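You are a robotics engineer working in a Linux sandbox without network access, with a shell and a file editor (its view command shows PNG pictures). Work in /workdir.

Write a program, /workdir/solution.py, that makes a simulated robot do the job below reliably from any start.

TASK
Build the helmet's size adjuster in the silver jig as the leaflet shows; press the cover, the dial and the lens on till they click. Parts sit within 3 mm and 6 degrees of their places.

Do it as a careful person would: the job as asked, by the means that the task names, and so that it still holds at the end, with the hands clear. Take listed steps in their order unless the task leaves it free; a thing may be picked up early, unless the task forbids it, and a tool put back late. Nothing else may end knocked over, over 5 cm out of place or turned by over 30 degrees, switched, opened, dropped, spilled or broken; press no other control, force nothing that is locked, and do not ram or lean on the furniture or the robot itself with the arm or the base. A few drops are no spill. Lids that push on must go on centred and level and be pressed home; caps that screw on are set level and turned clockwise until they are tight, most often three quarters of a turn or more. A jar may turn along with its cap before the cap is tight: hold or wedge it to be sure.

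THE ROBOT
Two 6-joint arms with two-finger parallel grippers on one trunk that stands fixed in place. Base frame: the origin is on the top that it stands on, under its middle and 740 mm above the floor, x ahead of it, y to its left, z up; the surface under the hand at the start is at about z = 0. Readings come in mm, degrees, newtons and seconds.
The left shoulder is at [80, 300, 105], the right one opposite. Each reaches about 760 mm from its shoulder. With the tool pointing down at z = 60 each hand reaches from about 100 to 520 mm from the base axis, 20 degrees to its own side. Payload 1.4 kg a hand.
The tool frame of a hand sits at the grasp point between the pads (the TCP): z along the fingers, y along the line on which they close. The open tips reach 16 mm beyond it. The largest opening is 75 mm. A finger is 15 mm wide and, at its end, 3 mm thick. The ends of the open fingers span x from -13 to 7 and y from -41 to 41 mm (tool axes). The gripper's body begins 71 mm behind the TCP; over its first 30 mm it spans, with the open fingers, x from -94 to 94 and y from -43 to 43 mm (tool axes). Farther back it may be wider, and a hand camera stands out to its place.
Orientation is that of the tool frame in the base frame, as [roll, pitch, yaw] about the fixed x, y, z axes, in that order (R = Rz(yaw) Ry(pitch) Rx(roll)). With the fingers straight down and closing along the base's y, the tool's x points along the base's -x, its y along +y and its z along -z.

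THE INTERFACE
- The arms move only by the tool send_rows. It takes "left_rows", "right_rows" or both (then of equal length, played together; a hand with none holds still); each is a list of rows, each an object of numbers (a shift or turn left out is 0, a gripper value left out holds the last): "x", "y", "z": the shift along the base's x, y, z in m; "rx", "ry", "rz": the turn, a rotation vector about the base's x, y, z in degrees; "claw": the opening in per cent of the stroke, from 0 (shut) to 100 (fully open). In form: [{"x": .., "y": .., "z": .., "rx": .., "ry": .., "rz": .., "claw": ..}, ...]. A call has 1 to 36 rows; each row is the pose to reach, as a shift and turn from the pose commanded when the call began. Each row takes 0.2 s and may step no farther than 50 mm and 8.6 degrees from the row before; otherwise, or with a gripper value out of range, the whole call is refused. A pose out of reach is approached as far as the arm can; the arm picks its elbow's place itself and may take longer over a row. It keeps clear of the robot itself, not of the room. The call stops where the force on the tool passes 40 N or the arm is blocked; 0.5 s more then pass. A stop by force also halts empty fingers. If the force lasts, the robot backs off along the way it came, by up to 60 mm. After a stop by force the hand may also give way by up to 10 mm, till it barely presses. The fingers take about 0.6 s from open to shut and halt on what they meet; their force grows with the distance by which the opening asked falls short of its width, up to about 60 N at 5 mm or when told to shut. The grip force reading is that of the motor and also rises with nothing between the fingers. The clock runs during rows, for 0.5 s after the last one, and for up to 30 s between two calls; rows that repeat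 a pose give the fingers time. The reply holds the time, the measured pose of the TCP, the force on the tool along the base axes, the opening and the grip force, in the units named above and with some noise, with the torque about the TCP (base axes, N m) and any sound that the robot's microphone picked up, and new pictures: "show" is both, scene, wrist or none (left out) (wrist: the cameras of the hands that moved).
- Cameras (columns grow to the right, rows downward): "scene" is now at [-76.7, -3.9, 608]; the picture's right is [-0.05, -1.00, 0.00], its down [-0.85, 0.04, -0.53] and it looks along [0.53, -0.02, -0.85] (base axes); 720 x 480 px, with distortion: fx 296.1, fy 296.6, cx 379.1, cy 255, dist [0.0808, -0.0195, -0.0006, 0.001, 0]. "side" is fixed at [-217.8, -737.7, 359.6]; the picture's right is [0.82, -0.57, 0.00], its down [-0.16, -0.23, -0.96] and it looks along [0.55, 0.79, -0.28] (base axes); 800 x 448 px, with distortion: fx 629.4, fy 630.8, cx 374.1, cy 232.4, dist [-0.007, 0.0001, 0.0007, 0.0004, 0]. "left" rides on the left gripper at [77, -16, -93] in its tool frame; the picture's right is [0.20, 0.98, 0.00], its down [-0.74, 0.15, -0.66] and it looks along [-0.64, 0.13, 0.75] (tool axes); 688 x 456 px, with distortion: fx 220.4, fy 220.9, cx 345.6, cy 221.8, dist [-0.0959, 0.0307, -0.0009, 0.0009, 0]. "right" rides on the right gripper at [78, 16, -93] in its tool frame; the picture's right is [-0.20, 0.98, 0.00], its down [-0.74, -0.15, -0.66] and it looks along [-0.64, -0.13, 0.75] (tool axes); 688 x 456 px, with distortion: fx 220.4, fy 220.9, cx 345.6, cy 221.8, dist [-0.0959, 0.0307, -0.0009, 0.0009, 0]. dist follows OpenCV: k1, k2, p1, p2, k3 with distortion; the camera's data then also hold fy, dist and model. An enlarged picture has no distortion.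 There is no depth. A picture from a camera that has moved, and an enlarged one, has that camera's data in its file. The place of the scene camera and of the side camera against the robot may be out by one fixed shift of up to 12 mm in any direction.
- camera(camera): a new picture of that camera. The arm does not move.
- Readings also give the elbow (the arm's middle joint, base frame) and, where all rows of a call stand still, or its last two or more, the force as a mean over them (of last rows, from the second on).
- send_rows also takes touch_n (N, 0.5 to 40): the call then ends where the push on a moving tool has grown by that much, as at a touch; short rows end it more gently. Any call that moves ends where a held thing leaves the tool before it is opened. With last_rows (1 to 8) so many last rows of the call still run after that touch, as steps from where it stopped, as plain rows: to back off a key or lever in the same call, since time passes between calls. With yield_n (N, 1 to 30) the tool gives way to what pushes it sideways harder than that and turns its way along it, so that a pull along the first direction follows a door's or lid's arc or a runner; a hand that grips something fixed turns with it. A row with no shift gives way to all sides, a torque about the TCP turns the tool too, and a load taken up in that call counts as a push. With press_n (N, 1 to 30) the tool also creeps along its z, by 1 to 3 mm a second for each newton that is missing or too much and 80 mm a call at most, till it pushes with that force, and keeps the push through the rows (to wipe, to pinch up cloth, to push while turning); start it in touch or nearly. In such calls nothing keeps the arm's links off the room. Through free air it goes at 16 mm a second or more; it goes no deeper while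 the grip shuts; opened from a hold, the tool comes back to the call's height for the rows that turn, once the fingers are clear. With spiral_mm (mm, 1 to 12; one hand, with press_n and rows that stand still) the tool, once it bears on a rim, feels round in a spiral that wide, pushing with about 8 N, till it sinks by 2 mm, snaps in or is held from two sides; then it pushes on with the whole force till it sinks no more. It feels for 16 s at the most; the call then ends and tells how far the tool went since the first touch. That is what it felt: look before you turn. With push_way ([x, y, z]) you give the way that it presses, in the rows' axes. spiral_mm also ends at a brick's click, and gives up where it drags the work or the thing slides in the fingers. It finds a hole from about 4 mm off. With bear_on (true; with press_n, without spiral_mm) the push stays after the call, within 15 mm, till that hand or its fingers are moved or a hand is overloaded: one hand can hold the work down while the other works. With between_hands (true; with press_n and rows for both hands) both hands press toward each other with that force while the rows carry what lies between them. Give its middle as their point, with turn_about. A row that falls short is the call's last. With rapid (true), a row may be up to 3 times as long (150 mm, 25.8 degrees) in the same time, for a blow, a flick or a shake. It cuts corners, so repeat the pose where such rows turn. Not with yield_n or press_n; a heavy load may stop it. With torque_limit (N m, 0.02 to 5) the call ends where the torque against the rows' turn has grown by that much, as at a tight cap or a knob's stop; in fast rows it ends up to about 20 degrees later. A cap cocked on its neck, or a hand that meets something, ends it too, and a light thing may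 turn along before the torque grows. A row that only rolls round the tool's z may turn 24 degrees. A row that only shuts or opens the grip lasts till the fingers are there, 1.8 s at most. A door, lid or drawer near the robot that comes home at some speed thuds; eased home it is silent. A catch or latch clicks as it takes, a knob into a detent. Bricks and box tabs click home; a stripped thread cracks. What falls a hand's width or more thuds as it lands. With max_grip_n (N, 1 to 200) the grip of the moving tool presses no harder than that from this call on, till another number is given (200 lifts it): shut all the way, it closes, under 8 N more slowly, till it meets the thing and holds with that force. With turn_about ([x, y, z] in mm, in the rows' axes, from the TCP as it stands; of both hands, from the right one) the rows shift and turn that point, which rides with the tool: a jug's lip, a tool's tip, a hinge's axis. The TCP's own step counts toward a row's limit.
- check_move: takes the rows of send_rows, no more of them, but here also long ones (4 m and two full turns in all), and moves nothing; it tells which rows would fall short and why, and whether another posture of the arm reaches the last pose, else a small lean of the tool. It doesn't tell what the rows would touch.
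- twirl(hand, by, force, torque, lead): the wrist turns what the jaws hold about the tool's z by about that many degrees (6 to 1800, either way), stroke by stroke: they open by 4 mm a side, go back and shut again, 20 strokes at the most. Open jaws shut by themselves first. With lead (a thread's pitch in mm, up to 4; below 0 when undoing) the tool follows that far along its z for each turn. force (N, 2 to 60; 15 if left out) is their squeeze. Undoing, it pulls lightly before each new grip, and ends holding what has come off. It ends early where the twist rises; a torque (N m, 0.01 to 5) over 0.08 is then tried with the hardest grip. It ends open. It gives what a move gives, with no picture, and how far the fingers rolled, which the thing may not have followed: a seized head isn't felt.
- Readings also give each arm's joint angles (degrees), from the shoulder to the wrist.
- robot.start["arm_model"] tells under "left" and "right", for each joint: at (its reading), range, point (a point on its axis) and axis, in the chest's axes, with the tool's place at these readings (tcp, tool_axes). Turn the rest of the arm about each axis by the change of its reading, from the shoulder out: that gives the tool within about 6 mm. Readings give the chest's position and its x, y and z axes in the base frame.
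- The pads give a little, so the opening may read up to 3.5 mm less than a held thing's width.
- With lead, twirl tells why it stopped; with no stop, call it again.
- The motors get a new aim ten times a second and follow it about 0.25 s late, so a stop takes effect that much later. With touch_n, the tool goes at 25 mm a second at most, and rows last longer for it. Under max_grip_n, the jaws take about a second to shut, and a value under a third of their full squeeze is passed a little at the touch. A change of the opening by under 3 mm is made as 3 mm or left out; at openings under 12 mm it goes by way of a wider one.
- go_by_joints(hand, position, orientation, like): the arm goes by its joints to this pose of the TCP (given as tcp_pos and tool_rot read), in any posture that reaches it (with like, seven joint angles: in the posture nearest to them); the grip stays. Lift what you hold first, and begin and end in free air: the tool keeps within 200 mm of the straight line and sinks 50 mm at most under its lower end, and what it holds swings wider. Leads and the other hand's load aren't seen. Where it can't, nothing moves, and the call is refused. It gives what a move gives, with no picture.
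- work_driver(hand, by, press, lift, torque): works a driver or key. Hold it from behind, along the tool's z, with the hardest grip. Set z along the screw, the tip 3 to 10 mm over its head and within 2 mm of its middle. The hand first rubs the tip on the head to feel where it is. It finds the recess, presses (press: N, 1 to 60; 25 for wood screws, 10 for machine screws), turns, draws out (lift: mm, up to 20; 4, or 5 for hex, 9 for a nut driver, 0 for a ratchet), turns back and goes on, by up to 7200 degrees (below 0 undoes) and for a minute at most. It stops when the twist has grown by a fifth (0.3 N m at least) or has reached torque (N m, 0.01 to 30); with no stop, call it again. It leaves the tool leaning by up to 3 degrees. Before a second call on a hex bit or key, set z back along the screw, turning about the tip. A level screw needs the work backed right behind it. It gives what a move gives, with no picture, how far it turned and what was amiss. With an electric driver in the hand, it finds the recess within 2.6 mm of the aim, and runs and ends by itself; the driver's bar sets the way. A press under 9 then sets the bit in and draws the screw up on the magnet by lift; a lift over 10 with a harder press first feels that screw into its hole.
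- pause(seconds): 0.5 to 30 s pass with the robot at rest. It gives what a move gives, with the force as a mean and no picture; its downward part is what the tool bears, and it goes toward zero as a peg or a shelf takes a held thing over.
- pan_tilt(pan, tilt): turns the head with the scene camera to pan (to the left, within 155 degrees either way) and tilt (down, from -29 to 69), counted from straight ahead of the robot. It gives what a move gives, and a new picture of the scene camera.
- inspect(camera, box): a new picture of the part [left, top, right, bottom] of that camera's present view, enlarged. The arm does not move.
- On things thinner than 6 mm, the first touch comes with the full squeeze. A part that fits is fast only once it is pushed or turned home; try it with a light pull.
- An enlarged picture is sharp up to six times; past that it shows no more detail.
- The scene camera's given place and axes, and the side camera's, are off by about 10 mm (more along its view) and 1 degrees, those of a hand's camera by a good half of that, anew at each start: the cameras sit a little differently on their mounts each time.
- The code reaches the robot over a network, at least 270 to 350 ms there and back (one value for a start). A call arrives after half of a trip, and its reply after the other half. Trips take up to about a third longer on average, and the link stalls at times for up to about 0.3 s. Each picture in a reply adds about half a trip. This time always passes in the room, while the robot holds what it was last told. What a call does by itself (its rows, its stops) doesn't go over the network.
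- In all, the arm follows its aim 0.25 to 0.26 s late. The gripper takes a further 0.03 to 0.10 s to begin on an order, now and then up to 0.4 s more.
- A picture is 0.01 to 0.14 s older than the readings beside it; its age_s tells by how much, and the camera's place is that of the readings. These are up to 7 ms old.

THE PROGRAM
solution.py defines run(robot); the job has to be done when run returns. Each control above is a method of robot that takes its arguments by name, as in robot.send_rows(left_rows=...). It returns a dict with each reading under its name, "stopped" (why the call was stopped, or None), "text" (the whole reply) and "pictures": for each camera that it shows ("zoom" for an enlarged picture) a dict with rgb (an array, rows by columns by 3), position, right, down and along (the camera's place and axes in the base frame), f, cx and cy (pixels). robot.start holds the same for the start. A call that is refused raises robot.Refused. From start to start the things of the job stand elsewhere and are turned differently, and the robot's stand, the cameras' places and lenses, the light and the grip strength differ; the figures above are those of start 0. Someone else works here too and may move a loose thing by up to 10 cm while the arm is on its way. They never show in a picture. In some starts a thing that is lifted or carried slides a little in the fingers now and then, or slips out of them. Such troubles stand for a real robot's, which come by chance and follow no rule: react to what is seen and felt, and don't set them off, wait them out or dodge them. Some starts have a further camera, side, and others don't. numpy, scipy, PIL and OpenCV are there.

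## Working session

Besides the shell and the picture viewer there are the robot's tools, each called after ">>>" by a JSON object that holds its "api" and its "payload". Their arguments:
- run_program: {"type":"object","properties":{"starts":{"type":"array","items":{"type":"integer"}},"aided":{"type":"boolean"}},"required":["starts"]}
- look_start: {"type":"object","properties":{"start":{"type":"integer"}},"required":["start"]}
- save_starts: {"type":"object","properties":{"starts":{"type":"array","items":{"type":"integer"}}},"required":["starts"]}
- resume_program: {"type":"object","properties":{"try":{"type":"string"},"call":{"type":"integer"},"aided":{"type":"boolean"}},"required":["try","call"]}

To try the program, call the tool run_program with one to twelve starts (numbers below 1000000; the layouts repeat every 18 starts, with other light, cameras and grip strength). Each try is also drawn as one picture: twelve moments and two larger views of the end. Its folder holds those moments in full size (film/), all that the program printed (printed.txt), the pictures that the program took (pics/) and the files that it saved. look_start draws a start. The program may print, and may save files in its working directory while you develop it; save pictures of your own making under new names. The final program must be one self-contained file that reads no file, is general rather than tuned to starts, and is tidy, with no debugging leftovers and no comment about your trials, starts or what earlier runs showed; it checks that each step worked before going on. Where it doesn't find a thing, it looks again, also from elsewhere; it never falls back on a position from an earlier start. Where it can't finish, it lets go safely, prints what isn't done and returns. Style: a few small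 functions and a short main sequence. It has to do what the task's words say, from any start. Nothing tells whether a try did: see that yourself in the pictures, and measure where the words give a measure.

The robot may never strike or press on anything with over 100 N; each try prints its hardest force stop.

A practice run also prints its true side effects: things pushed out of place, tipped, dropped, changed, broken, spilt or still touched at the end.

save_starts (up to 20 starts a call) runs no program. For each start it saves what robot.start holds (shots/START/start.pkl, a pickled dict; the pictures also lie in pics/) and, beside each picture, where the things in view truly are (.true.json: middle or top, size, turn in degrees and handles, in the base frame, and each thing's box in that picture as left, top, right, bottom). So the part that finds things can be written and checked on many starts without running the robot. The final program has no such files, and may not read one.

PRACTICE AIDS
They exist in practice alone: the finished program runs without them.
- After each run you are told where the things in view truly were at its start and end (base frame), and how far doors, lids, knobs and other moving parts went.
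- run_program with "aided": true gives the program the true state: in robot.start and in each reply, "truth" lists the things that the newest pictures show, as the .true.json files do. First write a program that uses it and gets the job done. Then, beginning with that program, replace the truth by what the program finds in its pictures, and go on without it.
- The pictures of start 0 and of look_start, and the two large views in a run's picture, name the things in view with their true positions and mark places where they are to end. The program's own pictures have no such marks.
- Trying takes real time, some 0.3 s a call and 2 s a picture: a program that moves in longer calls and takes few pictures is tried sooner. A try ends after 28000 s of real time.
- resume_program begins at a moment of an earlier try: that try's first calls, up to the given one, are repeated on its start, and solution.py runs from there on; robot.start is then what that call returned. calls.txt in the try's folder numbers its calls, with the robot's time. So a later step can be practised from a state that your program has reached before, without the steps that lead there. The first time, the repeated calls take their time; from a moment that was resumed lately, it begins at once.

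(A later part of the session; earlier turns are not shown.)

```bash
cd /workdir && sed -n 520,1000p solution.py
```

```text
    return s


def board_shape(r=10.39, cell=6.05, top=9.3, lamp=(2.54, 10.8), foot=0.1):
    s = Shape(0.5)
    s.drum(r, foot, top)
    s.drum(lamp[0], top, lamp[1], limb=False)
    for z in foot, cell, top:
        s.circle(r, z)
    s.circle(*lamp)
    return s


def lens_shape(r=14.5, wall=7.8, crown=(13.45, 10.25), foot=0.55):
    s = Shape(0.7)
    s.drum(r, foot, wall)
    s.drum(crown[0] - 3, wall, 11.0, limb=False)
    for radius, z in (r, foot), (r, wall), crown:
        s.circle(radius, z)
    return s


def sketch(bore, *steps):
    """How a toothed round part looks from afar: smooth steps (radius, bottom, top) and a bore."""
    s = Shape(0.7)
    for r, bottom, top in steps:
        s.drum(r, bottom, top)
        s.circle(r + 0.05, bottom)
        s.circle(r + 0.05, top)
    for z in steps[0][1], steps[-1][2]:
        s.circle(bore, z)
    return s


def finger_shape(opening):
    """Both fingers in the tool frame, with those edges that the hand's camera sees against the background."""
    s = Shape()
    for k in (-1, 1):
        outer_tip, kink, heel, tip, back_tip, bend, back, root = (
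            (x, k * (opening / 2 + y), z) for x, y, z in
            [(5.6, 2.83, 16.44), (5.57, 7.58, -10.69), (5.58, 25.24, -53.01), (5.79, -0.54, 15.4),
             (-5.21, -0.06, 15.98), (-16.19, -0.07, 4.79), (-49.9, 2.13, -32.32), (6.03, 3.15, -53.06)])
        s.line(heel, kink, outer_tip, tip, back_tip, bend, back)
        waist = [(x, k * (opening / 2 + y), -10) for x in (5.5, -31) for y in (0.9, 7.5)]
        s.solid(waist + [outer_tip, tip, back_tip, bend, np.add(back_tip, (0, k * 2.8, 0))])
        s.solid(waist + [heel, root, back] + [(-60, k * (opening / 2 + y), -55) for y in (3, 25)])
    return s


# ---------------------------------------------------------------- the arms

FLIP = np.diag([-1.0, 1.0, -1.0])
WRIST_TO_TCP = np.array([44.0, 0.0, 166.3])
UPPER_ARM, FOREARM, FOREARM_BEND = 264.0, 252.2, 13.8
JOINT_RANGE = np.array([(-145, -85, 31.5, -87, -85, -117), (145, 115, 172, 87, 85, 117)])
FINGERTIP = np.array([0.0, 0.0, 16.0])
BESIDE_MAST = 70  # an arm that is swung farther inward may meet the mast


class Trouble(Exception):
    """A step did not work out."""


class NoWay(Trouble):
    """An arm can't get to a pose; it hasn't moved."""


def downward(yaw=0.0, tilt=0.0):
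    """The tool pointing down; tilt leans the fingers away from the hand's camera."""
    return rot("z", yaw) @ rot("y", -tilt) @ FLIP


class Camera:
    def __init__(self, robot, name):
        self.robot, self.name = robot, name
        self.lens = robot.start["pictures"][name]

    @staticmethod
    def pose_of(picture):
        axes = Rotation.from_matrix(np.c_[picture["right"], picture["down"], picture["along"]])
        return pose(axes.as_matrix(), picture["position"])

    def enlarge(self, points):
        """A picture of the part of the view that holds these points, given in the camera's frame."""
        lens, size = self.lens, np.array(self.lens["rgb"].shape[1::-1])
        flat = np.clip(points[:, :2] / np.maximum(points[:, 2:], 1), -1.6, 1.6)
        K = np.array([[lens["f"], 0, lens["cx"]], [0, lens["fy"], lens["cy"]], [0, 0, 1]])
        pixels = cv2.projectPoints(np.c_[flat, np.ones(len(flat))], np.zeros(3), np.zeros(3), K,
                                   np.array(lens["dist"]))[0][:, 0].clip(0, size)
        extent = size * np.clip((np.ptp(pixels, axis=0) / size).max(), 1 / 6, 1)
        corner = np.clip((pixels.min(axis=0) + pixels.max(axis=0) - extent) / 2, 0, size - extent)
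        box = [int(v) for v in np.r_[corner, corner + extent]]
        return self.robot.inspect(camera=self.name, box=box)["pictures"]["zoom"]

    def panorama(self):
        """One sharp picture of the whole bench, pieced together from enlarged ones that are brought to one exposure."""
        f, left, top, width, height = 950.0, -1.02, -0.44, 0.68, 0.48
        rgb = np.zeros((int(2 * height * f), int(3 * width * f), 3), np.float32)
        for u, v in itertools.product(left + width * np.array([1, 0, 2]), (top + height, top)):
            tile = self.enlarge(np.array(rect(u - 0.02, u + width + 0.02, v - 0.01, v + height + 0.01, 1)))
            k = f / tile["f"]
            shift = np.array([[k, 0, -left * f - k * tile["cx"]], [0, k, -top * f - k * tile["cy"]]])
            piece = cv2.warpAffine(tile["rgb"], shift, rgb.shape[1::-1], flags=cv2.INTER_CUBIC) + np.float32(1)
            covered = cv2.warpAffine(np.ones_like(tile["rgb"][..., 0]), shift, rgb.shape[1::-1])
            covered = cv2.erode(covered, np.ones((7, 7), np.uint8)) > 0
            shared = covered & (rgb[..., 0] > 0)
            gain = np.median(rgb[shared] / piece[shared], axis=0) if shared.any() else 1
            rgb[covered & ~shared] = gain * piece[covered & ~shared]
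        return View({"rgb": rgb, "f": f, "cx": -left * f, "cy": -top * f}, self.pose_of(tile))


class Arm:
    """One arm. Its poses are where the hand truly is: the readings, corrected by what its camera has seen."""

    def __init__(self, robot, side):
        self.robot, self.side, self.sign = robot, side, 1 if side == "left" else -1
        self.shoulder = np.array([60.0, 300.0 * self.sign, 105.0])
        self.camera = Camera(robot, side)
        self.reply, self.error = robot.start, np.zeros(6)
        self.clicked = self.oriented = False
        self.mount = inv(self.reading()) @ Camera.pose_of(self.camera.lens)

    def posture(self, T):
        """Swing, radius and height of the wrist, and pitch, lean and roll of the hand, for a tool pose."""
        x, y, z = apply(T, -WRIST_TO_TCP) - self.shoulder
        swing = math.degrees(math.atan2(y, x))
        M = rot("z", -swing) @ T[:3, :3] @ FLIP
        angles = math.atan2(M[0, 2], M[2, 2]), math.asin(np.clip(-M[1, 2], -1, 1)), math.atan2(M[1, 0], M[1, 1])
        return np.r_[swing, math.hypot(x, y), z, np.degrees(angles)]

    def tool(self, posture):
        swing, radius, height, pitch, lean, roll = posture
        R = rot("z", swing) @ rot("y", pitch) @ rot("x", lean) @ rot("z", roll) @ FLIP
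        return pose(R, self.shoulder + rot("z", swing) @ [radius, 0, height] + R @ WRIST_TO_TCP)

    def joints(self, T):
        """The six joint angles for a tool pose, with the wrist's radius and the hand's pitch."""
        swing, radius, height, pitch, lean, roll = self.posture(T) - self.error
        u, v = radius - 20 + 74 * math.sin(math.radians(pitch)), height + 74 * math.cos(math.radians(pitch))
        span = min(max(math.hypot(u, v), 50), UPPER_ARM + FOREARM - 1)
        shoulder = math.degrees(math.atan2(u, v) - math.acos((UPPER_ARM ** 2 + span ** 2 - FOREARM ** 2)
                                                             / (2 * UPPER_ARM * span)))
        elbow = FOREARM_BEND + math.degrees(math.acos((span ** 2 - UPPER_ARM ** 2 - FOREARM ** 2)
                                                      / (2 * UPPER_ARM * FOREARM)))
        return np.array([swing, shoulder, elbow, pitch + 180 - shoulder - elbow, lean, roll]), radius, pitch

    def slack(self, *poses):
        """How far, in degrees, the arm stays from its joints' limits and its own foot; below 0 out of reach."""
        slacks = []
        for joints, radius, pitch in map(self.joints, poses):
            lean, roll = joints[4] * np.sign(joints[5]), abs(joints[5])
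            least_radius = max(145 + 1.5 * pitch + 0.5 * lean + 0.35 * max(0, 70 - roll),
                               207 + 0.6 * pitch - 1.4 * roll)
            slacks += [*(joints - JOINT_RANGE[0]), *(JOINT_RANGE[1] - joints), (radius - least_radius) / 3]
        return min(slacks)

    def inward(self, T):
        """How far the arm is swung toward the mast, in degrees."""
        return -self.sign * self.posture(T)[0]

    def bones(self, T):
        """Shoulder, elbow, both wrist joints and the back of the gripper, for a tool pose."""
        (swing, shoulder, *_), _, pitch = self.joints(T)
        turn, wrist = rot("z", swing), apply(T, -WRIST_TO_TCP)
        root = self.shoulder + turn @ (20, 0, 0)
        return np.array([root, root + turn @ rot("y", shoulder) @ (0, 0, UPPER_ARM),
                         wrist + turn @ rot("y", pitch) @ (0, 0, 74), wrist, apply(T, (-44, 0, -110))])

    def bulk(self):
        """The room that the arm takes up now."""
        s, T = Shape(), self.pose()
        bones = self.bones(T)
        for a, b, r in zip(bones, bones[1:], (30, 46, 46, 46)):
            s.beam(a, b, r)
        s.solid(apply(T, rect(-25, 25, -60, 60, 35) + rect(-110, 110, -70, 70, -70) + rect(-110, 110, -70, 70, -120)))
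        return s

    def reading(self):
        angles = self.reply[self.side + "_tool_rot"]
        return pose(Rotation.from_euler("xyz", angles, degrees=True).as_matrix(), self.reply[self.side + "_tcp_pos"])

    def pose(self):
        return self.tool(self.posture(self.reading()) + self.error)

    def opening(self):
        return self.reply[self.side + "_opening"]

    def load(self):
        """How hard the hand bears down."""
        return self.reply[self.side + "_ft_force"][2]

    def correct(self, seen, known):
        """Take in that a thing whose pose is known was seen at another pose."""
        self.error = self.posture(known @ inv(seen) @ self.pose()) - self.posture(self.reading())

    def look(self, points, screens=()):
        T = self.pose()
        picture = self.camera.enlarge(apply(inv(T @ self.mount), points))
        return View(picture, T @ self.mount, [(finger_shape(self.opening()), T, 0.7), *screens])

    def calibrate(self):
        """Find how the camera sits on the hand, from a picture of the open fingers."""
        picture = self.camera.enlarge(apply(inv(self.mount), around([(0, -40, 0), (0, 40, 0)], 25)))
        T, share = locate(finger_shape(self.opening()), View(picture, self.mount), np.eye(4), 25,
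                          (7, 7, 7, 0.6, 0.6, 0.6))
        if share < 0.7:
            raise Trouble(f"the {self.side} hand's fingers don't show clearly")
        self.mount = inv(T) @ self.mount

    def lifted(self, T, height, radius=None):
        """T raised to at least this height, with the wrist at this radius or as far in as the reach asks for."""
        posture = self.posture(raised(T, max(0, height - T[2, 3])))
        posture[1] = radius or posture[1]
        while self.slack(self.tool(posture)) < 2 and posture[1] > 250:
            posture[1] -= 5
        return self.tool(posture)

    def between(self, A, B, pace=1.0):
        """Tool poses from A to B, a row apart."""
        a, b = self.posture(A), self.posture(B)
        probes = [self.tool(a + (b - a) * k / 8) for k in range(9)]
        steps = np.array([gap(P, Q) for P, Q in zip(probes, probes[1:])]).reshape(-1, 2, 3)
        n = math.ceil(8 * (np.linalg.norm(steps, axis=2) / (40 * pace, 7.5)).max() - 1e-4)
        return [self.tool(a + (b - a) * k / n) for k in range(1, n + 1)]

    def call(self, control, steps, opening, **options):
        """Hand rows, given as steps from the present pose, to one of the robot's controls."""
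        claw = {} if opening is None else {"claw": float(np.clip(opening / 0.755, 0, 100))}
        rows = [dict(zip(("x", "y", "z", "rx", "ry", "rz"), map(float, np.r_[s[:3] / 1000, s[3:]])), **claw)
                for s in steps]
        try:
            return control(**{self.side + "_rows": rows}, **options)
        except self.robot.Refused as refusal:
            raise Trouble(f"a move was refused ({refusal})")

    def send(self, steps, opening=None, **options):
        """Play rows. Returns why they were stopped, if they were."""
        self.reply = self.call(self.robot.send_rows, steps, opening, **options)
        self.clicked |= "heard: snap" in self.reply["text"]
        return self.reply["stopped"]

    def aims(self, poses):
        return [self.tool(self.posture(T) - self.error) for T in poses]

    def can_follow(self, poses, opening=None):
        """Whether the robot finds the way through these poses within reach and clear of itself."""
        steps = [gap(self.reading(), T) for T in self.aims(poses[::-1 - len(poses) // 36][::-1])]
        for before, step in zip(steps, steps[1:]):
            step[3:] -= 360 * unit(step[3:]) * (norm(step[3:] - before[3:]) > 180)
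        return "fall short" not in self.call(self.robot.check_move, steps, opening)["text"]

    def follow(self, poses, opening=None, **options):
        aims, start = self.aims(poses), self.reading()
        for k in range(0, len(aims), 35):
            chunk = aims[k:k + 35]
            if self.send([gap(start, T) for T in chunk + chunk[-1:]], opening, **options):
                raise Trouble(f"the {self.side} arm was stopped ({self.reply['stopped']})")
            start = chunk[-1]
            if norm(gap(start, self.reading())) > 40:
                raise Trouble(f"the {self.side} arm was held up")

    def move(self, T, pace=0.4):
        self.follow(self.between(self.pose(), T, pace))

    def settle(self, T, within, height, turn=0.8, tries=7):
        """Go to T and correct till the fingertips are within so many mm of their place, or bear on something."""
        if self.slack(T) < 0.5:
            raise Trouble(f"the {self.side} arm doesn't reach far enough")
        miss = np.zeros(6)
        for _ in range(tries):
            now, before = self.pose(), miss
            miss = np.r_[apply(T, FINGERTIP) - apply(now, FINGERTIP), gap(now, T)[3:]]
            level = norm(miss[3:5]) < 1.0 and abs(miss[5]) < turn
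            if level and norm(miss[:2]) < within and abs(miss[2]) < height or self.load() > 6 and miss[2] < 0:
                return
            overshot = miss[2] * before[2] < 0 and abs(miss[2]) > max(3, abs(before[2]) / 2)
            self.move(raised(moved(now, miss[:3]) if level else T, -0.5 * miss[2] * overshot))
        if norm(gap(self.pose(), T)) > 10:
            raise Trouble(f"the {self.side} arm doesn't get to its place")

    def press(self, force, rows=8):
        self.send([np.zeros(6)] * rows, press_n=force, push_way=[0, 0, -1])

    def wring(self, centre, force):
        """Turn to and fro about the upright through a point, while pressing."""
        turns = [turned_about(centre, rot("z", a)) for a in (5, 10, 13, 7, 0, -7, -13, -10, -5, 0)]
        self.follow([turn @ self.pose() for turn in turns], press_n=force, push_way=[0, 0, -1])

    def ease(self):
        """Take back a push, till the hand barely presses."""
        for _ in range(6):
            if self.load() > 2.5:
                self.send([np.r_[0, 0, 0.7 * self.load() * k, 0, 0, 0] for k in (0.5, 1, 1)])

    def grip(self, opening):
        self.send([np.zeros(6)] * 3, opening)


# ---------------------------------------------------------------- finding things in a picture of the bench

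LEANING = LEVEL + tuple(rot(rot("z", a)[0], 22) for a in range(0, 360, 45))
PROPPED = (tuple(rot("y", pitch) for pitch in (0, 6, -6, 12, -12, 17, -17))
           + tuple(rot("y", pitch) @ rot("x", roll) for pitch in (0, 8, -8) for roll in (22, -22, 48, -48)))
TOPPLED = LEVEL + tuple(rot("z", a) @ rot("y", LYING) for a in range(0, 360, 15))


@dataclass(eq=False)
class Thing:
    name: str
    shape: Shape
    colour: tuple = None  # least and greatest hue, saturation and brightness, against the bench top
    edge: float = 0.0     # it shows a straight edge at least this long (0: it is round)
    rests: tuple = LEVEL  # the ways in which it may lie
    pose: np.ndarray = None
    clarity: float = 0.0  # how well it showed there; from 1 on there is little doubt
    misses: list = field(default_factory=list)  # places where a closer look didn't find it

    def distance(self, points):
        return self.shape.distance(apply(inv(self.pose), points))

    def missed_at(self, T):
        return sum(norm(T[:2, 3] - place[:2]) < 15 for place in self.misses)

    def apart(self, A, B, eye):
        """How far its middle at one pose seems, to an eye, to lie from its middle at another."""
        middle = self.shape.corners().mean(axis=0)
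        return norm(np.cross(unit(apply(A, middle) - eye), apply(B, middle) - eye))

    def extent(self, T, margin):
        return around(apply(T, self.shape.corners()), margin)


class Search:
    """Finds things in a view, one after the other; the edges of those found no longer count for the rest."""

    def __init__(self, view, masks):
        self.view, self.masks = view, masks
        self.claimed = np.zeros(view.rgb.shape[:2], np.uint8)
        grid = np.mgrid[:view.size[0]:12, :view.size[1]:12].reshape(2, -1).T
        bench = grid[self.in_range(view.on_level(grid, 0))]
        white = np.median(view.rgb[bench[:, 1], bench[:, 0]], axis=0)
        self.hsv = cv2.cvtColor(cv2.GaussianBlur(np.float32(view.rgb / white), (0, 0), 1), cv2.COLOR_RGB2HSV)
        self.scale = view.f / np.median(view.project(view.on_level(bench, 0))[1][:, 2])
        grey = np.uint8(np.clip(view.rgb.mean(axis=2) / white.mean() * 160, 0, 255))
        self.segments = cv2.createLineSegmentDetector(cv2.LSD_REFINE_STD, 0.8, 0.6, 0.8).detect(grey)[0]

    def in_sight(self, points):
        eye = self.view.T[:3, 3]
        return ~np.any([shape.hides(apply(inv(T), points + (0, 0, 6)), apply(inv(T), eye), grow)
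                        for shape, T, grow in self.masks], axis=0)

    def in_range(self, points):
        return (points[:, 0] > -30) & (points[:, 0] < 670) & (np.abs(points[:, 1]) < 600) & self.in_sight(points)

    def at(self, image, pixels):
        u, v = np.clip(pixels, 0, self.view.size - 1).astype(int).T
        return image[v, u]

    def claim(self, thing):
        points = apply(thing.pose, self.view.visible(thing.shape, thing.pose)[0])
        for pixel in self.view.project(points)[0].astype(int):
            cv2.circle(self.claimed, pixel, 3, 1, -1)
        for _, _, corners in thing.shape.solids:
            hull = cv2.convexHull(np.int32(self.view.project(apply(thing.pose, corners))[0]))
            cv2.polylines(self.claimed, [hull], True, 1, 5)
        rows, columns = np.nonzero(self.claimed)
        self.view.maps[:, rows // 2 + MAP_BORDER, columns // 2 + MAP_BORDER] = 0

    def likeness(self, thing):
        """For each pixel, the share of its surroundings that has the thing's colour, or else has edges."""
        if thing.colour is None:
            image = cv2.resize(self.view.maps.max(axis=0)[MAP_BORDER:-MAP_BORDER, MAP_BORDER:-MAP_BORDER],
                               self.view.size)
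        else:
            hue, low, high = self.hsv[..., 0], *np.reshape(thing.colour, (3, 2)).T
            image = ((hue - low[0]) % 360 <= high[0] - low[0]) & cv2.inRange(self.hsv[..., 1:], low[1:], high[1:]) > 0
        return cv2.GaussianBlur(np.float32(image), (0, 0), 6 * self.scale)

    def spot_guesses(self, thing, likeness):
        spots = likeness - cv2.blur(likeness, (int(60 * self.scale),) * 2)
        peaks = np.argwhere((spots == cv2.dilate(spots, np.ones((15, 15), np.uint8))) & (spots > 0.04))[:, ::-1]
        peaks = peaks[self.in_range(self.view.on_level(peaks, 5))]
        for pixel in peaks[np.argsort(-self.at(spots, peaks))[:8 if thing.colour else 50]]:
            for R in thing.rests:
                yield pixel, R

    def edge_guesses(self, thing):
        for ends in np.reshape(self.segments, (-1, 2, 2)):
            a, b = self.view.on_level(ends, 5)
            if norm(a - b) < thing.edge or not self.in_range((a + b)[None] / 2)[0]:
                continue
            if self.at(self.claimed, np.linspace(*ends, 10)).mean() > 0.7:
                continue
            nx, ny, nz = np.cross(*self.view.rays(ends))
            for R, sense in itertools.product(thing.rests, (-1, 1)):
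                swing = math.acos(np.clip(-nz * R[2, 0] / R[0, 0] / math.hypot(nx, ny), -1, 1))
                yield ends.mean(axis=0), rot("z", math.degrees(math.atan2(ny, nx) + sense * swing)) @ R

    def set_down(self, shape, T, supports):
        """T moved along the line of sight to the lowest place where the shape sinks into nothing."""
        sight, points = T[:3, 3] - self.view.T[:3, 3], apply(T, np.r_[shape.points[::3], shape.points[::3] + (0, 0, 2)])
        lifts = np.arange(0, 30, 0.5) - apply(T, shape.corners())[:, 2].min()
        near = [thing for thing in supports if thing.distance(points).min() < 30]
        for step in np.outer(lifts, sight / sight[2]):
            if all(thing.distance(points + step).min() > -1 for thing in near):
                break
        return moved(T, step)

    def find(self, thing, supports):
        """The poses at which the picture seems to show a thing, each with how clearly it does; the best first."""
        view, shape, likeness = self.view, thing.shape, self.likeness(thing)
        middle, corners = shape.points.mean(axis=0), shape.corners()

        def weighed(T, within):
            T, evidence = view.slide(shape, T, within)
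            centre = apply(T, middle[None])
            tint = min(1, self.at(likeness, view.project(centre)[0])[0] / 0.15) if thing.colour else 1
            facing = min(1, T[:3, 2] @ unit(view.T[:3, 3] - centre[0]) / 0.5) if thing.edge else 1
            odds = (1 if tilt_of(T) < 18 else 0.9) * 0.7 ** thing.missed_at(T)
            return evidence * tint * facing * odds * self.in_range(centre)[0], T

        rough, reach = [], np.abs(corners).max() - thing.edge / 2 + 5 if thing.edge else 6 + 0.6 * corners.max()
        for pixel, R in self.edge_guesses(thing) if thing.edge else self.spot_guesses(thing, likeness):
            T = pose(R, view.on_level(pixel, (R @ middle)[2] - (corners @ R[2]).min())[0] - R @ middle)
            rough.append(weighed(T, reach))
        fits, tried = [], []
        for _, T in sorted(rough, key=FIRST, reverse=True):
            if len(tried) < 12 and all(norm(gap(T, other)) > 4 for other in tried):
                tried.append(T)
                tilt, rise = (5, 8) if thing.rests is PROPPED else (0.3, 0.5) if tilt_of(T) < 1 else (4, 2)
                for rise, spreads in (rise, (4, 3, 2)), (1, (2, 1.5, 1, 1)):
                    T = view.slide(shape, self.set_down(shape, lying(T) if toppled(T) else T, supports), 4)[0]
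                    T, share = fit(shape, [view], T, (4, 4, rise, tilt, tilt, 5), spreads)
                if share > 0.4:
                    shown = self.in_sight(apply(T, corners)).mean()
                    fits.append((weighed(T, 0)[0] * share * shown ** 2 / (1.15 * math.sqrt(corners.max())), T))
        found, eye = [], view.T[:3, 3]
        for clarity, T in sorted(fits, key=FIRST, reverse=True):
            if clarity > 0.35 and all(thing.apart(T, B, eye) > 10 or toppled(T) != toppled(B) for _, B in found):
                found.append((clarity, T))
        return found


@dataclass(eq=False)
class Part(Thing):
    detail: Shape = None     # its shape for close looks
    profile: Shape = None    # the same, when it lies on its side
    seat: np.ndarray = None  # its place in the jig
    turns: tuple = (0,)      # the turns that leave it looking the same
    grip: tuple = None       # where the fingertips take it (x, z), and its width there
    variants: list = ()      # other ways to take it, only to set it down anew, as motions of the hand from there
    entry: float = 0.0       # this high above its seat it begins to go in
    onto: str = None         # the part that centres it
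    push: tuple = None       # for pressing it till it clicks: the fingers' opening, and the level that they bear on
    fitted: bool = False
    attempts: list = field(default_factory=list)  # arm and tool pose of each pick that hasn't succeeded
    barred: list = field(default_factory=list)    # the same, for picks and places to which there was no way

    @property
    def round(self):
        return not self.edge

    def barred_to(self, arm, T, within):
        return any(other is arm and norm(gap(tried, T)) < within for other, tried in self.barred)

    def looks(self, T):
        return self.profile if self.profile and toppled(T) else self.detail


def fixtures():
    return [Thing("robot", stand_shape(), pose=np.eye(4), clarity=math.inf),
            Thing("leaflet", leaflet_shape(), edge=150),
            Thing("jig", jig_shape(), edge=100),
            Thing("rail tray", rail_tray_shape(), (200, 228, 0.11, 0.3, 0.3, 0.85), edge=60),
            Thing("peg tray", peg_tray_shape(), (200, 228, 0.11, 0.3, 0.2, 0.85), edge=60)]


def parts():
    """The parts, in the leaflet's order."""
    def part(name, detail, colour, seat, grip, entry, turns=tuple(range(0, 360, 15)), shape=None, **more):
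        return Part(name, shape or detail, colour, detail=detail, seat=upright(seat[:3], seat[3]), turns=turns,
```

```bash
cd /workdir && sed -n 1000,1370p solution.py
```

```text
        return Part(name, shape or detail, colour, detail=detail, seat=upright(seat[:3], seat[3]), turns=turns,
                    grip=grip, entry=entry, **more)

    by_an_end = [pose(p=(x, 0, 0)) for x in (-30, 30)]
    askew = [raised(turned_about(np.array([0, 0, 9]), rot("x", roll)), 1) for roll in (-9, 9)]
    return [
        part("housing", housing_shape(), (0, 360, 0, 0.15, 0, 0.56), (0, 0, 12, 0), (0, 3, 32.2), 6,
             turns=(0, 180), edge=25, variants=by_an_end),
        part("left band", band_shape(), None, (-50.4, 0, 14.7, 0), (-13.4, 6, 12.1), 10.2,
             turns=(0,), rests=PROPPED, edge=25, variants=askew),
        part("right band", band_shape(), None, (50.4, 0, 17.3, 180), (-13.4, 6, 12.1), 7.6,
             turns=(0,), rests=PROPPED, edge=25, variants=askew),
        part("pinion", pinion_shape(), None, (0, 0, 14.5, 0), (0, 11, 11.7), 23.5,
             shape=sketch(3, (6.7, 0.8, 7.6), (5.7, 7.6, 23.2)), rests=TOPPLED, onto="housing",
             profile=pinion_shape(bore=2.84, root=5.85, tip=7.14, gear=(0.4, 7.6))),
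        part("cover", cover_shape(), (190, 210, 0.22, 1, 0.4, 2), (0, 0, 15.9, 0), (0, 3.5, 38.8), 14.5,
             turns=(0, 180), edge=25, variants=by_an_end, onto="pinion", push=(21, 9.8)),
        part("ratchet ring", ring_shape(), (14, 35, 0.35, 1, 0.4, 2), (0, 0, 25.85, 0), (0, 1.8, 24.4), 12,
             shape=sketch(6.6, (11.6, 0.5, 6.8)), rests=LEANING, onto="pinion"),
        part("spacer", spacer_shape(), (33, 52, 0.35, 1, 0.3, 1.5), (0, 0, 32.85, 0), (0, 1, 19), 5,
             rests=LEANING, onto="pinion"),
        part("dial", dial_shape(), (262, 292, 0.14, 1, 0.3, 2), (0, 0, 26.9, 0), (0, 7, 36), 11,
             onto="ratchet ring", push=(0, 15)),
        part("lamp board", board_shape(), (115, 155, 0.13, 1, 0.3, 2), (0, 0, 41.8, 0), (0, 5, 20.8), 4.2,
             onto="dial"),
        part("lens", lens_shape(), (345, 372, 0.4, 1, 0.4, 2), (0, 0, 45.9, 0), (0, 2.5, 29), 6.7,
             onto="dial", push=(0, 12))]


# ---------------------------------------------------------------- choosing grasps, places and routes

GAP = 11.0       # the open fingers are this much wider than a part
REGRASP = 30.0   # the cost of setting a part down to take it anew; costs are about degrees of tilt


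@dataclass
class Grasp:
    arm: Arm = None
    tool: np.ndarray = None  # the tool's pose in the part's frame
    cost: float = math.inf
    blocker: Part = None     # what has to be moved first


@functools.cache
def hand_points(shut, opening):
    """Points on the fingers, all along their stroke, and on the gripper's body; and the room that each needs."""
    profile = [(5.6, 16), (0, 16), (-5.2, 16), (-10.7, 10.4), (-16, 4.8), (-27, -7), (-38, -20), (-50, -32),
               (5.6, 8), (5.6, 0), (5.6, -10), (5.6, -30), (5.6, -52), (-8, 3), (-14, -10)]
    fingers = [(x, k * y, z) for x, z in profile for k in (-1, 1)
               for y in np.linspace(shut / 2 + 1, opening / 2 + np.interp(-z, (-16, 10.7, 53), (2.8, 7.6, 25.2)), 3)]
    body = list(itertools.product(spaced(94, 14), spaced(43, 15), [-71]))
    body += itertools.product((-94, 0, 94), (-43, 43), [-105])
    return np.array(fingers + body), np.r_[np.zeros(len(fingers)), np.full(len(body), 12.0)]


def grasp_of(part, yaw, tilt):
    """The tool's pose in the frame of a part; a hand that takes it from the side reaches past its axis."""
    R, lift = downward(yaw, tilt), 5.5 * abs(math.sin(math.radians(tilt)))
    x, z, _ = part.grip
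    return backed(pose(R, (x, 0, z + lift) - R @ FINGERTIP), -np.interp(abs(tilt), (60, LYING), (0, 3.5)))


def lean_of(T):
    """How far a tool pose leans from pointing straight down."""
    return 180 - tilt_of(T)


def strain(arm, T, *others):
    """How awkward a tool pose is for an arm, which also has to reach the other poses."""
    slack = arm.slack(T, *others)
    if slack < 1.5:
        return math.inf
    _, radius, _, _, _, roll = arm.posture(T)
    return max(0, 10 - slack) + 12 * max(0, 3.5 - slack) + 0.02 * abs(roll) + 0.02 * abs(radius - 300)


class Planner:
    def __init__(self, arms, stand, things):
        self.arms, self.stand, self.things = arms, stand, things

    def others(self, part, loose=False):
        return [thing for thing in self.things if thing is not part and thing.pose is not None
                and (not loose or isinstance(thing, Part) and not thing.fitted)]

    def room(self, arm, T, part, opening, load=()):
        """How near the arm and a load (points, tool frame) come to anything but the part, and to what."""
        points, margins = hand_points(part.grip[2] if part else 0, opening)
        bones = arm.bones(T)
        limbs = np.linspace(bones[1:-1], bones[2:], 4).reshape(-1, 3)
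        points = np.vstack([apply(T, np.vstack([points, *load])) + (0, 0, 3), limbs])
        margins = np.r_[margins, np.zeros(len(points) - len(margins) - len(limbs)), np.full(len(limbs), 50)]
        gaps = [((thing.distance(points) - margins).min(), thing) for thing in self.others(part)]
        return min(gaps + [((points[:, 2] - margins).min(), None)], key=FIRST)

    def crowding(self, arm, T, part):
        """The cost of a tight fit for the open hand, and the loose part to be moved first, if there is one."""
        room, thing = self.room(arm, T, part, part.grip[2] + GAP)
        if room < 0.5 and thing in self.others(part, loose=True):
            return 25, thing
        return 7 * max(0, 4 - room) if room > -15 else math.inf, None

    def in_the_way(self, part, T, margin):
        """A loose part that would come within margin of this one, on its way up from T."""
        points = np.vstack([apply(raised(T, height), part.shape.skin(4)) for height in (5, 10, 15)])
        return next((thing for thing in self.others(part, loose=True) if thing.distance(points).min() < margin), None)

    def seating(self, arm, part, hold, jig):
        """Cost and pose for putting a part, held in this way, into the jig; and the part in the way of the hand."""
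        goals = [jig @ part.seat @ upright((0, 0, 0), turn) for turn in part.turns]
        lean, off_centre = lean_of(inv(hold)), abs(apply(inv(hold), FINGERTIP)[0] - part.grip[0])
        costs = [(strain(arm, T, raised(T, part.entry + 22)), goal) for goal in goals for T in [goal @ inv(hold)]]
        cost, goal = min(costs, key=FIRST)
        if lean > 21 or off_centre > 15 or cost == math.inf:
            return math.inf, None, None
        crowding, blocker = self.crowding(arm, goal @ inv(hold), part)
        return (cost + lean + crowding if crowding < 28 else math.inf), goal, blocker

    def grasps(self, part, place, jig):
        """Every kind of grasp for a part that lies at a place, with the cost of what follows the pick."""
        tilts = (60, -60, LYING, -LYING) if toppled(place) else (0, 8, -8, 16, -16, 24, -24, 28, -28, 32, -32, 40)
        for arm, yaw, tilt in itertools.product(self.arms, (0,) if len(part.turns) > 1 else (0, 180), tilts):
            tool, regrasp = grasp_of(part, yaw, tilt), REGRASP + abs(tilt) + 60 * (abs(tilt) > 70)
            cost, _, blocker = self.seating(arm, part, inv(tool), jig)
            yield Grasp(arm, tool, cost, blocker) if cost < regrasp + 25 * bool(blocker) else Grasp(arm, tool, regrasp)
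            yield from (Grasp(arm, variant @ tool, regrasp + 15) for variant in part.variants)

    def best_pick(self, part, place, grasps):
        """The cheapest of these grasps, at any of its turns, for a part that lies at a place."""
        options, best = [], Grasp()
        for grasp, turn in itertools.product(grasps, part.turns):
            arm, tool = grasp.arm, upright((0, 0, 0), turn) @ grasp.tool
            T = place @ tool
            cost = grasp.cost + 0.3 * lean_of(T) + strain(arm, T, backed(T, 40), raised(T, 22))
            cost += sum(25 for other, tried in part.attempts if other is arm and norm(gap(tried, T)) < 25)
            if not part.barred_to(arm, T, 7):
                options.append(replace(grasp, tool=tool, cost=cost))
        for grasp in sorted(options, key=COST):
            if grasp.cost < best.cost:
                crowding, neighbour = self.crowding(grasp.arm, place @ grasp.tool, part)
                grasp = replace(grasp, cost=grasp.cost + crowding, blocker=neighbour or grasp.blocker)
                best = min(best, grasp, key=COST)
        return best

    def pick(self, part, jig):
        best = self.best_pick(part, part.pose, self.grasps(part, part.pose, jig))
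        if best.cost == math.inf:
            raise Trouble(f"the {part.name} is out of reach")
        return best

    def spot(self, arm, part, hold, jig):
        """A free place on the bench for a part held in this way, from which it can well be taken further.
        A part that is held aslant is put down leaning, one that is held from the side is put down lying."""
        slant = lean_of(inv(hold))
        lean = rot(unit(np.cross(inv(hold)[:3, 2], (0, 0, -1))), slant if slant > 70 else np.clip(slant - 39, 0, 20))
        grasps = list(self.grasps(part, pose(lean), jig))
        least = min(map(COST, grasps))
        grasps = [replace(grasp, cost=grasp.cost - least) for grasp in grasps if grasp.cost < least + 25]
        here, outline, options = arm.pose()[:2, 3], part.shape.skin(5), []
        due = next(thing for thing in self.things if isinstance(thing, Part) and not thing.fitted)
        for x, y in itertools.product(range(130, 470, 30), range(-420, 421, 30)):
            if min(thing.distance(np.array([(x, y, 2.0)])).min() for thing in self.others(part)) > 32:
                way = 0.02 * norm(here - (x, y)) + 0.02 * norm(jig[:2, 3] - (x, y))
                way += 0.3 * max(0, 180 - norm(due.pose[:2, 3] - (x, y))) * (due is not part)
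                for yaw in range(0, 360, 20):
                    goal = upright((x, y, 0), yaw) @ pose(lean, (0, 0, -(outline @ lean[2]).min()))
                    T = goal @ inv(hold)
                    if not part.barred_to(arm, T, 45):
                        cost = way + strain(arm, T, raised(T, 40)) + 0.5 * max(0, arm.inward(T) - BESIDE_MAST)
                        options.append((cost, yaw, goal))
        best, onward = (math.inf, None), {}
        for cost, yaw, goal in sorted(options, key=FIRST):
            if cost >= best[0]:
                break
            key = (*goal[:2, 3], 0 if part.round and not toppled(goal) else yaw)
            if key not in onward:
                room = min(thing.distance(apply(goal, outline) + (0, 0, 1)).min() for thing in self.others(part))
                onward[key] = 0.5 * max(0, 35 - room) + 10 * max(0, 15 - room)
                if cost + onward[key] < best[0]:
                    onward[key] += min(60, self.best_pick(part, at_rest(goal), grasps).cost)
            if cost + onward[key] < best[0]:
                cost += onward[key] + self.crowding(arm, raised(goal @ inv(hold), 2), part)[0]
                best = min(best, (cost, goal), key=FIRST)
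        if best[1] is None:
            raise Trouble(f"there is no free place for the {part.name}")
        return best[1]

    def lookouts(self, arm, place):
        """Tool poses from which the hand's camera looks down on a place, the handiest first."""
        options = [(strain(arm, T) + 0.1 * back + 0.2 * abs(side), T)
                   for yaw, back, side in itertools.product(range(0, 360, 30), range(0, 250, 60), (0, -70, 70))
                   for T in [pose(downward(yaw), place * (1, 1, 0) + rot("z", yaw) @ (-back, side, 95))]]
        for cost, T in sorted(options, key=FIRST):
            if cost < math.inf and arm.inward(T) < BESIDE_MAST and self.room(arm, T, None, 75)[0] > 30:
                yield T

    def routes(self, arm, goal, least, part=None, hold=None):
        """Tool poses up, across and down to the goal: the lowest roomy ways first, then tight ones and those that
        seem beyond the arm's reach. A load that would catch under an arm's shoulder is lifted aslant."""
        load = [] if hold is None else [apply(hold, part.shape.skin(12))]
        start, tight = arm.pose(), []
        cornered = any(self.stand.distance(apply(arm.lifted(start, 90), points)).min() < 22 for points in load)
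        for radius, height in itertools.product((None, 300, 230, 190), (55, 80, 105, 135)):
            ends = [arm.lifted(T, height, radius) for T in (start, goal)]
            ways = [start if cornered else arm.lifted(start, height), *ends, arm.lifted(goal, height)]
            across = [T for A, B in zip(ways, ways[1:]) for T in arm.between(A, B)]
            room = min([self.room(arm, T, part if load else None, 50, load)[0] for T in across], default=math.inf)
            if room > 0 and across and arm.slack(*across) < 0:
                room /= 100
            poses = arm.between(start, ways[0], 0.6) + across + arm.between(ways[-1], goal, 0.6)
            if room > 22:
                yield poses
            elif room > least:
                tight.append((room, poses))
        yield from map(SECOND, sorted(tight, key=FIRST, reverse=True))


# ---------------------------------------------------------------- keeping track of the bench

PARKED = (120, 280, 180)  # swing outward, radius and height of the wrist
ASIDE = PARKED, (0, 380, 175)
SWEEP = [(x, y, 0) for x in (50, 220, 400) for y in (-480, -290, -100, 100, 290, 480) if (x, abs(y)) != (50, 290)]
SURE = 1.2        # a part that showed less clearly than this is looked at from nearby first
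CONFIRMED = 0.47  # a thing counts as seen where this share of its edges shows


@dataclass
class Held:
    arm: Arm
    part: Part
    hold: np.ndarray    # the part's pose in the tool frame
    share: float = 1.0  # the share of its edges that showed there

    def pose(self):
        return self.arm.pose() @ self.hold

    def tool_for(self, T, height=0.0):
        return raised(T @ inv(self.hold), height)


class Bench:
    """The robot, and what it knows of the things before it."""

    def __init__(self, robot):
        self.arms = [Arm(robot, side) for side in ("left", "right")]
        self.scene, self.scene_error = Camera(robot, "scene"), np.eye(4)
        self.stand, self.leaflet, self.jig, *self.trays = fixtures()
        self.parts = parts()
        self.things = [self.stand, self.leaflet, self.jig, *self.trays, *self.parts]
        self.planner = Planner(self.arms, self.stand, self.things)
        self.held = None
        robot.pan_tilt(pan=0, tilt=60)

    def loose(self):
        return [part for part in self.parts if not part.fitted]

    def screens(self, but=None):
        """The parts on and over the jig, as what may hide something there."""
        placed = [(part, self.held.pose() if self.held and self.held.part is part else part.pose)
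                  for part in self.parts if part is not but and part.pose is not None]
        return [(part.detail, T, -0.2 if but and part.fitted else 0.7) for part, T in placed
                if self.jig.distance(T[:3, 3]) < 90]

    def go(self, arm, goal, opening=None, onward=(), least=-40):
        """Take a hand to a pose, from which it has to be able to go onward, with at least so much room on the way."""
        load = (self.held.part, self.held.hold) if self.held and self.held.arm is arm else ()
        for poses in self.planner.routes(arm, goal, least, *load):
            if arm.can_follow([*poses, goal, *onward], opening):
                arm.follow(poses, opening)
                return
        raise NoWay(f"the {arm.side} arm finds no way")

    def looks_at(self, arm, place):
        """Take the empty hand to one pose after the other from which its camera sees a place."""
        for lookout in itertools.islice(self.planner.lookouts(arm, place), 4):
            with contextlib.suppress(NoWay):
                self.go(arm, lookout, 75, least=15)
                yield

    def park(self, arm, place=PARKED):
        goal = arm.tool([place[0] * arm.sign, *place[1:], 0, 0, 0])
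        if norm(gap(arm.pose(), goal)) > 40:
            self.go(arm, goal)

    def overview(self):
        """A picture of the whole bench, tied to the base frame by the arms' base plates."""
        view = self.scene.panorama()
        T, share = locate(self.stand.shape, view, np.eye(4), 50, (12, 12, 15, 0.7, 0.7, 1), 2)
        if share > 0.65:
            self.scene_error = T
        view.T = inv(self.scene_error) @ view.T
        return view

    def search(self, view):
        """Look in a view for all that hasn't been seen clearly; the black and grey parts come last."""
        search = Search(view, [(self.stand.shape, np.eye(4), -20)] + [(arm.bulk(), np.eye(4), 0) for arm in self.arms])
        loose, supports = sorted(self.loose(), key=lambda part: not part.colour or not part.colour[2]), []
        for thing in [thing for thing in self.things if thing not in loose] + loose:
            if thing.clarity < 1:
                found = search.find(thing, supports if thing in loose else [])
                thing.clarity, thing.pose = max([(thing.clarity, thing.pose), *found], key=FIRST)
            if thing.clarity > 0:
                search.claim(thing)
                if thing is self.leaflet:
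                    search.masks.append((thing.shape, thing.pose, 0))
                elif thing is not self.stand and (thing not in loose or thing.edge and thing.colour):
                    supports.append(thing)

    def survey(self, wanted):
        """Find the loose things anew, with the arms in one place after the other till the wanted ones are clear."""
        for thing in self.leaflet, *self.loose():
            thing.clarity = 0.0
        for place in ASIDE:
            for arm in self.arms:
                self.park(arm, place)
            self.search(self.overview())
            if all(thing.clarity >= 1 for thing in wanted):
                break
        if self.jig.pose is None:
            raise Trouble("the jig isn't to be seen")
        self.jig.pose = upright((*self.jig.pose[:2, 3], 0), yaw_of(self.jig.pose) % 180 - 180)
        bands = [part for part in self.loose() if part.rests is PROPPED and part.clarity >= 1]
        poses = sorted((band.pose for band in bands), key=lambda T: norm(gap(T, self.jig.pose)[:2]))
        for band, T in zip(bands, poses):
            band.pose = T

    def search_below(self, arm, place):
        """A search in the hand camera's view of a place, and the things that are known to lie there."""
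        view = arm.look(around(place, 130))
        masks = [(self.stand.shape, np.eye(4), -20), (self.leaflet.shape, self.leaflet.pose, 0), *view.screens]
        search, known = Search(view, [mask for mask in masks if mask[1] is not None]), []
        for thing in self.leaflet, self.jig, *self.trays, *self.parts:
            if thing.clarity >= 1 and thing.distance(place) < 280:
                T, share = locate(thing.shape, view, thing.pose, 18, (8, 8, 3, 1.5, 1.5, 3))
                known.append(replace(thing, pose=T if share > 0.4 else thing.pose))
                search.claim(known[-1])
        return search, known

    def scout(self, part):
        """Look for a part with the hands' cameras: first where it seemed to be, then all over the bench."""
        last, part.clarity = part.pose, 0.0
        guess = (self.jig.pose if last is None else last)[:3, 3] * (1, 1, 0)
        for place in sorted([guess, *np.array(SWEEP, float)], key=lambda place: norm(place - guess)):
            arm = min(self.arms, key=lambda arm: norm(arm.shoulder - place))
            self.employ(arm)
            for _ in itertools.islice(self.looks_at(arm, place), 1):
                search, known = self.search_below(arm, place)
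                found = search.find(part, known)[:3]
                leads = [(T, 0.55 if clarity < SURE else 0.4, 15) for clarity, T in found if clarity > 0.55]
                if place is guess and last is not None:
                    leads.append((last, 0.55, 35))
                for T, least, within in leads:
                    if sight_part(arm, part, T, least) and part.apart(T, part.pose, search.view.T[:3, 3]) < within:
                        part.clarity, part.misses = SURE, []
                        return
                part.pose = last
        raise Trouble(f"the {part.name} isn't to be seen")

    def take_stock(self):
        """Find everything before the work begins, as any part may lie in the way of another."""
        self.survey(self.things)
        for part in self.parts:
            if part.clarity < 1:
                with contextlib.suppress(Trouble):
                    self.scout(part)

    def sight_jig(self, arm, rough=False):
        """Correct the arm by where its camera shows the jig."""
        jig = self.jig
        view = arm.look(jig.extent(jig.pose, 15 if rough else 0), self.screens())
        seen, share = (jig.pose, 0) if rough else locate(jig.shape, view, jig.pose, 8, (3, 3, 1.5, 0.7, 0.7, 1), 1)
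        if share < 0.6:
```

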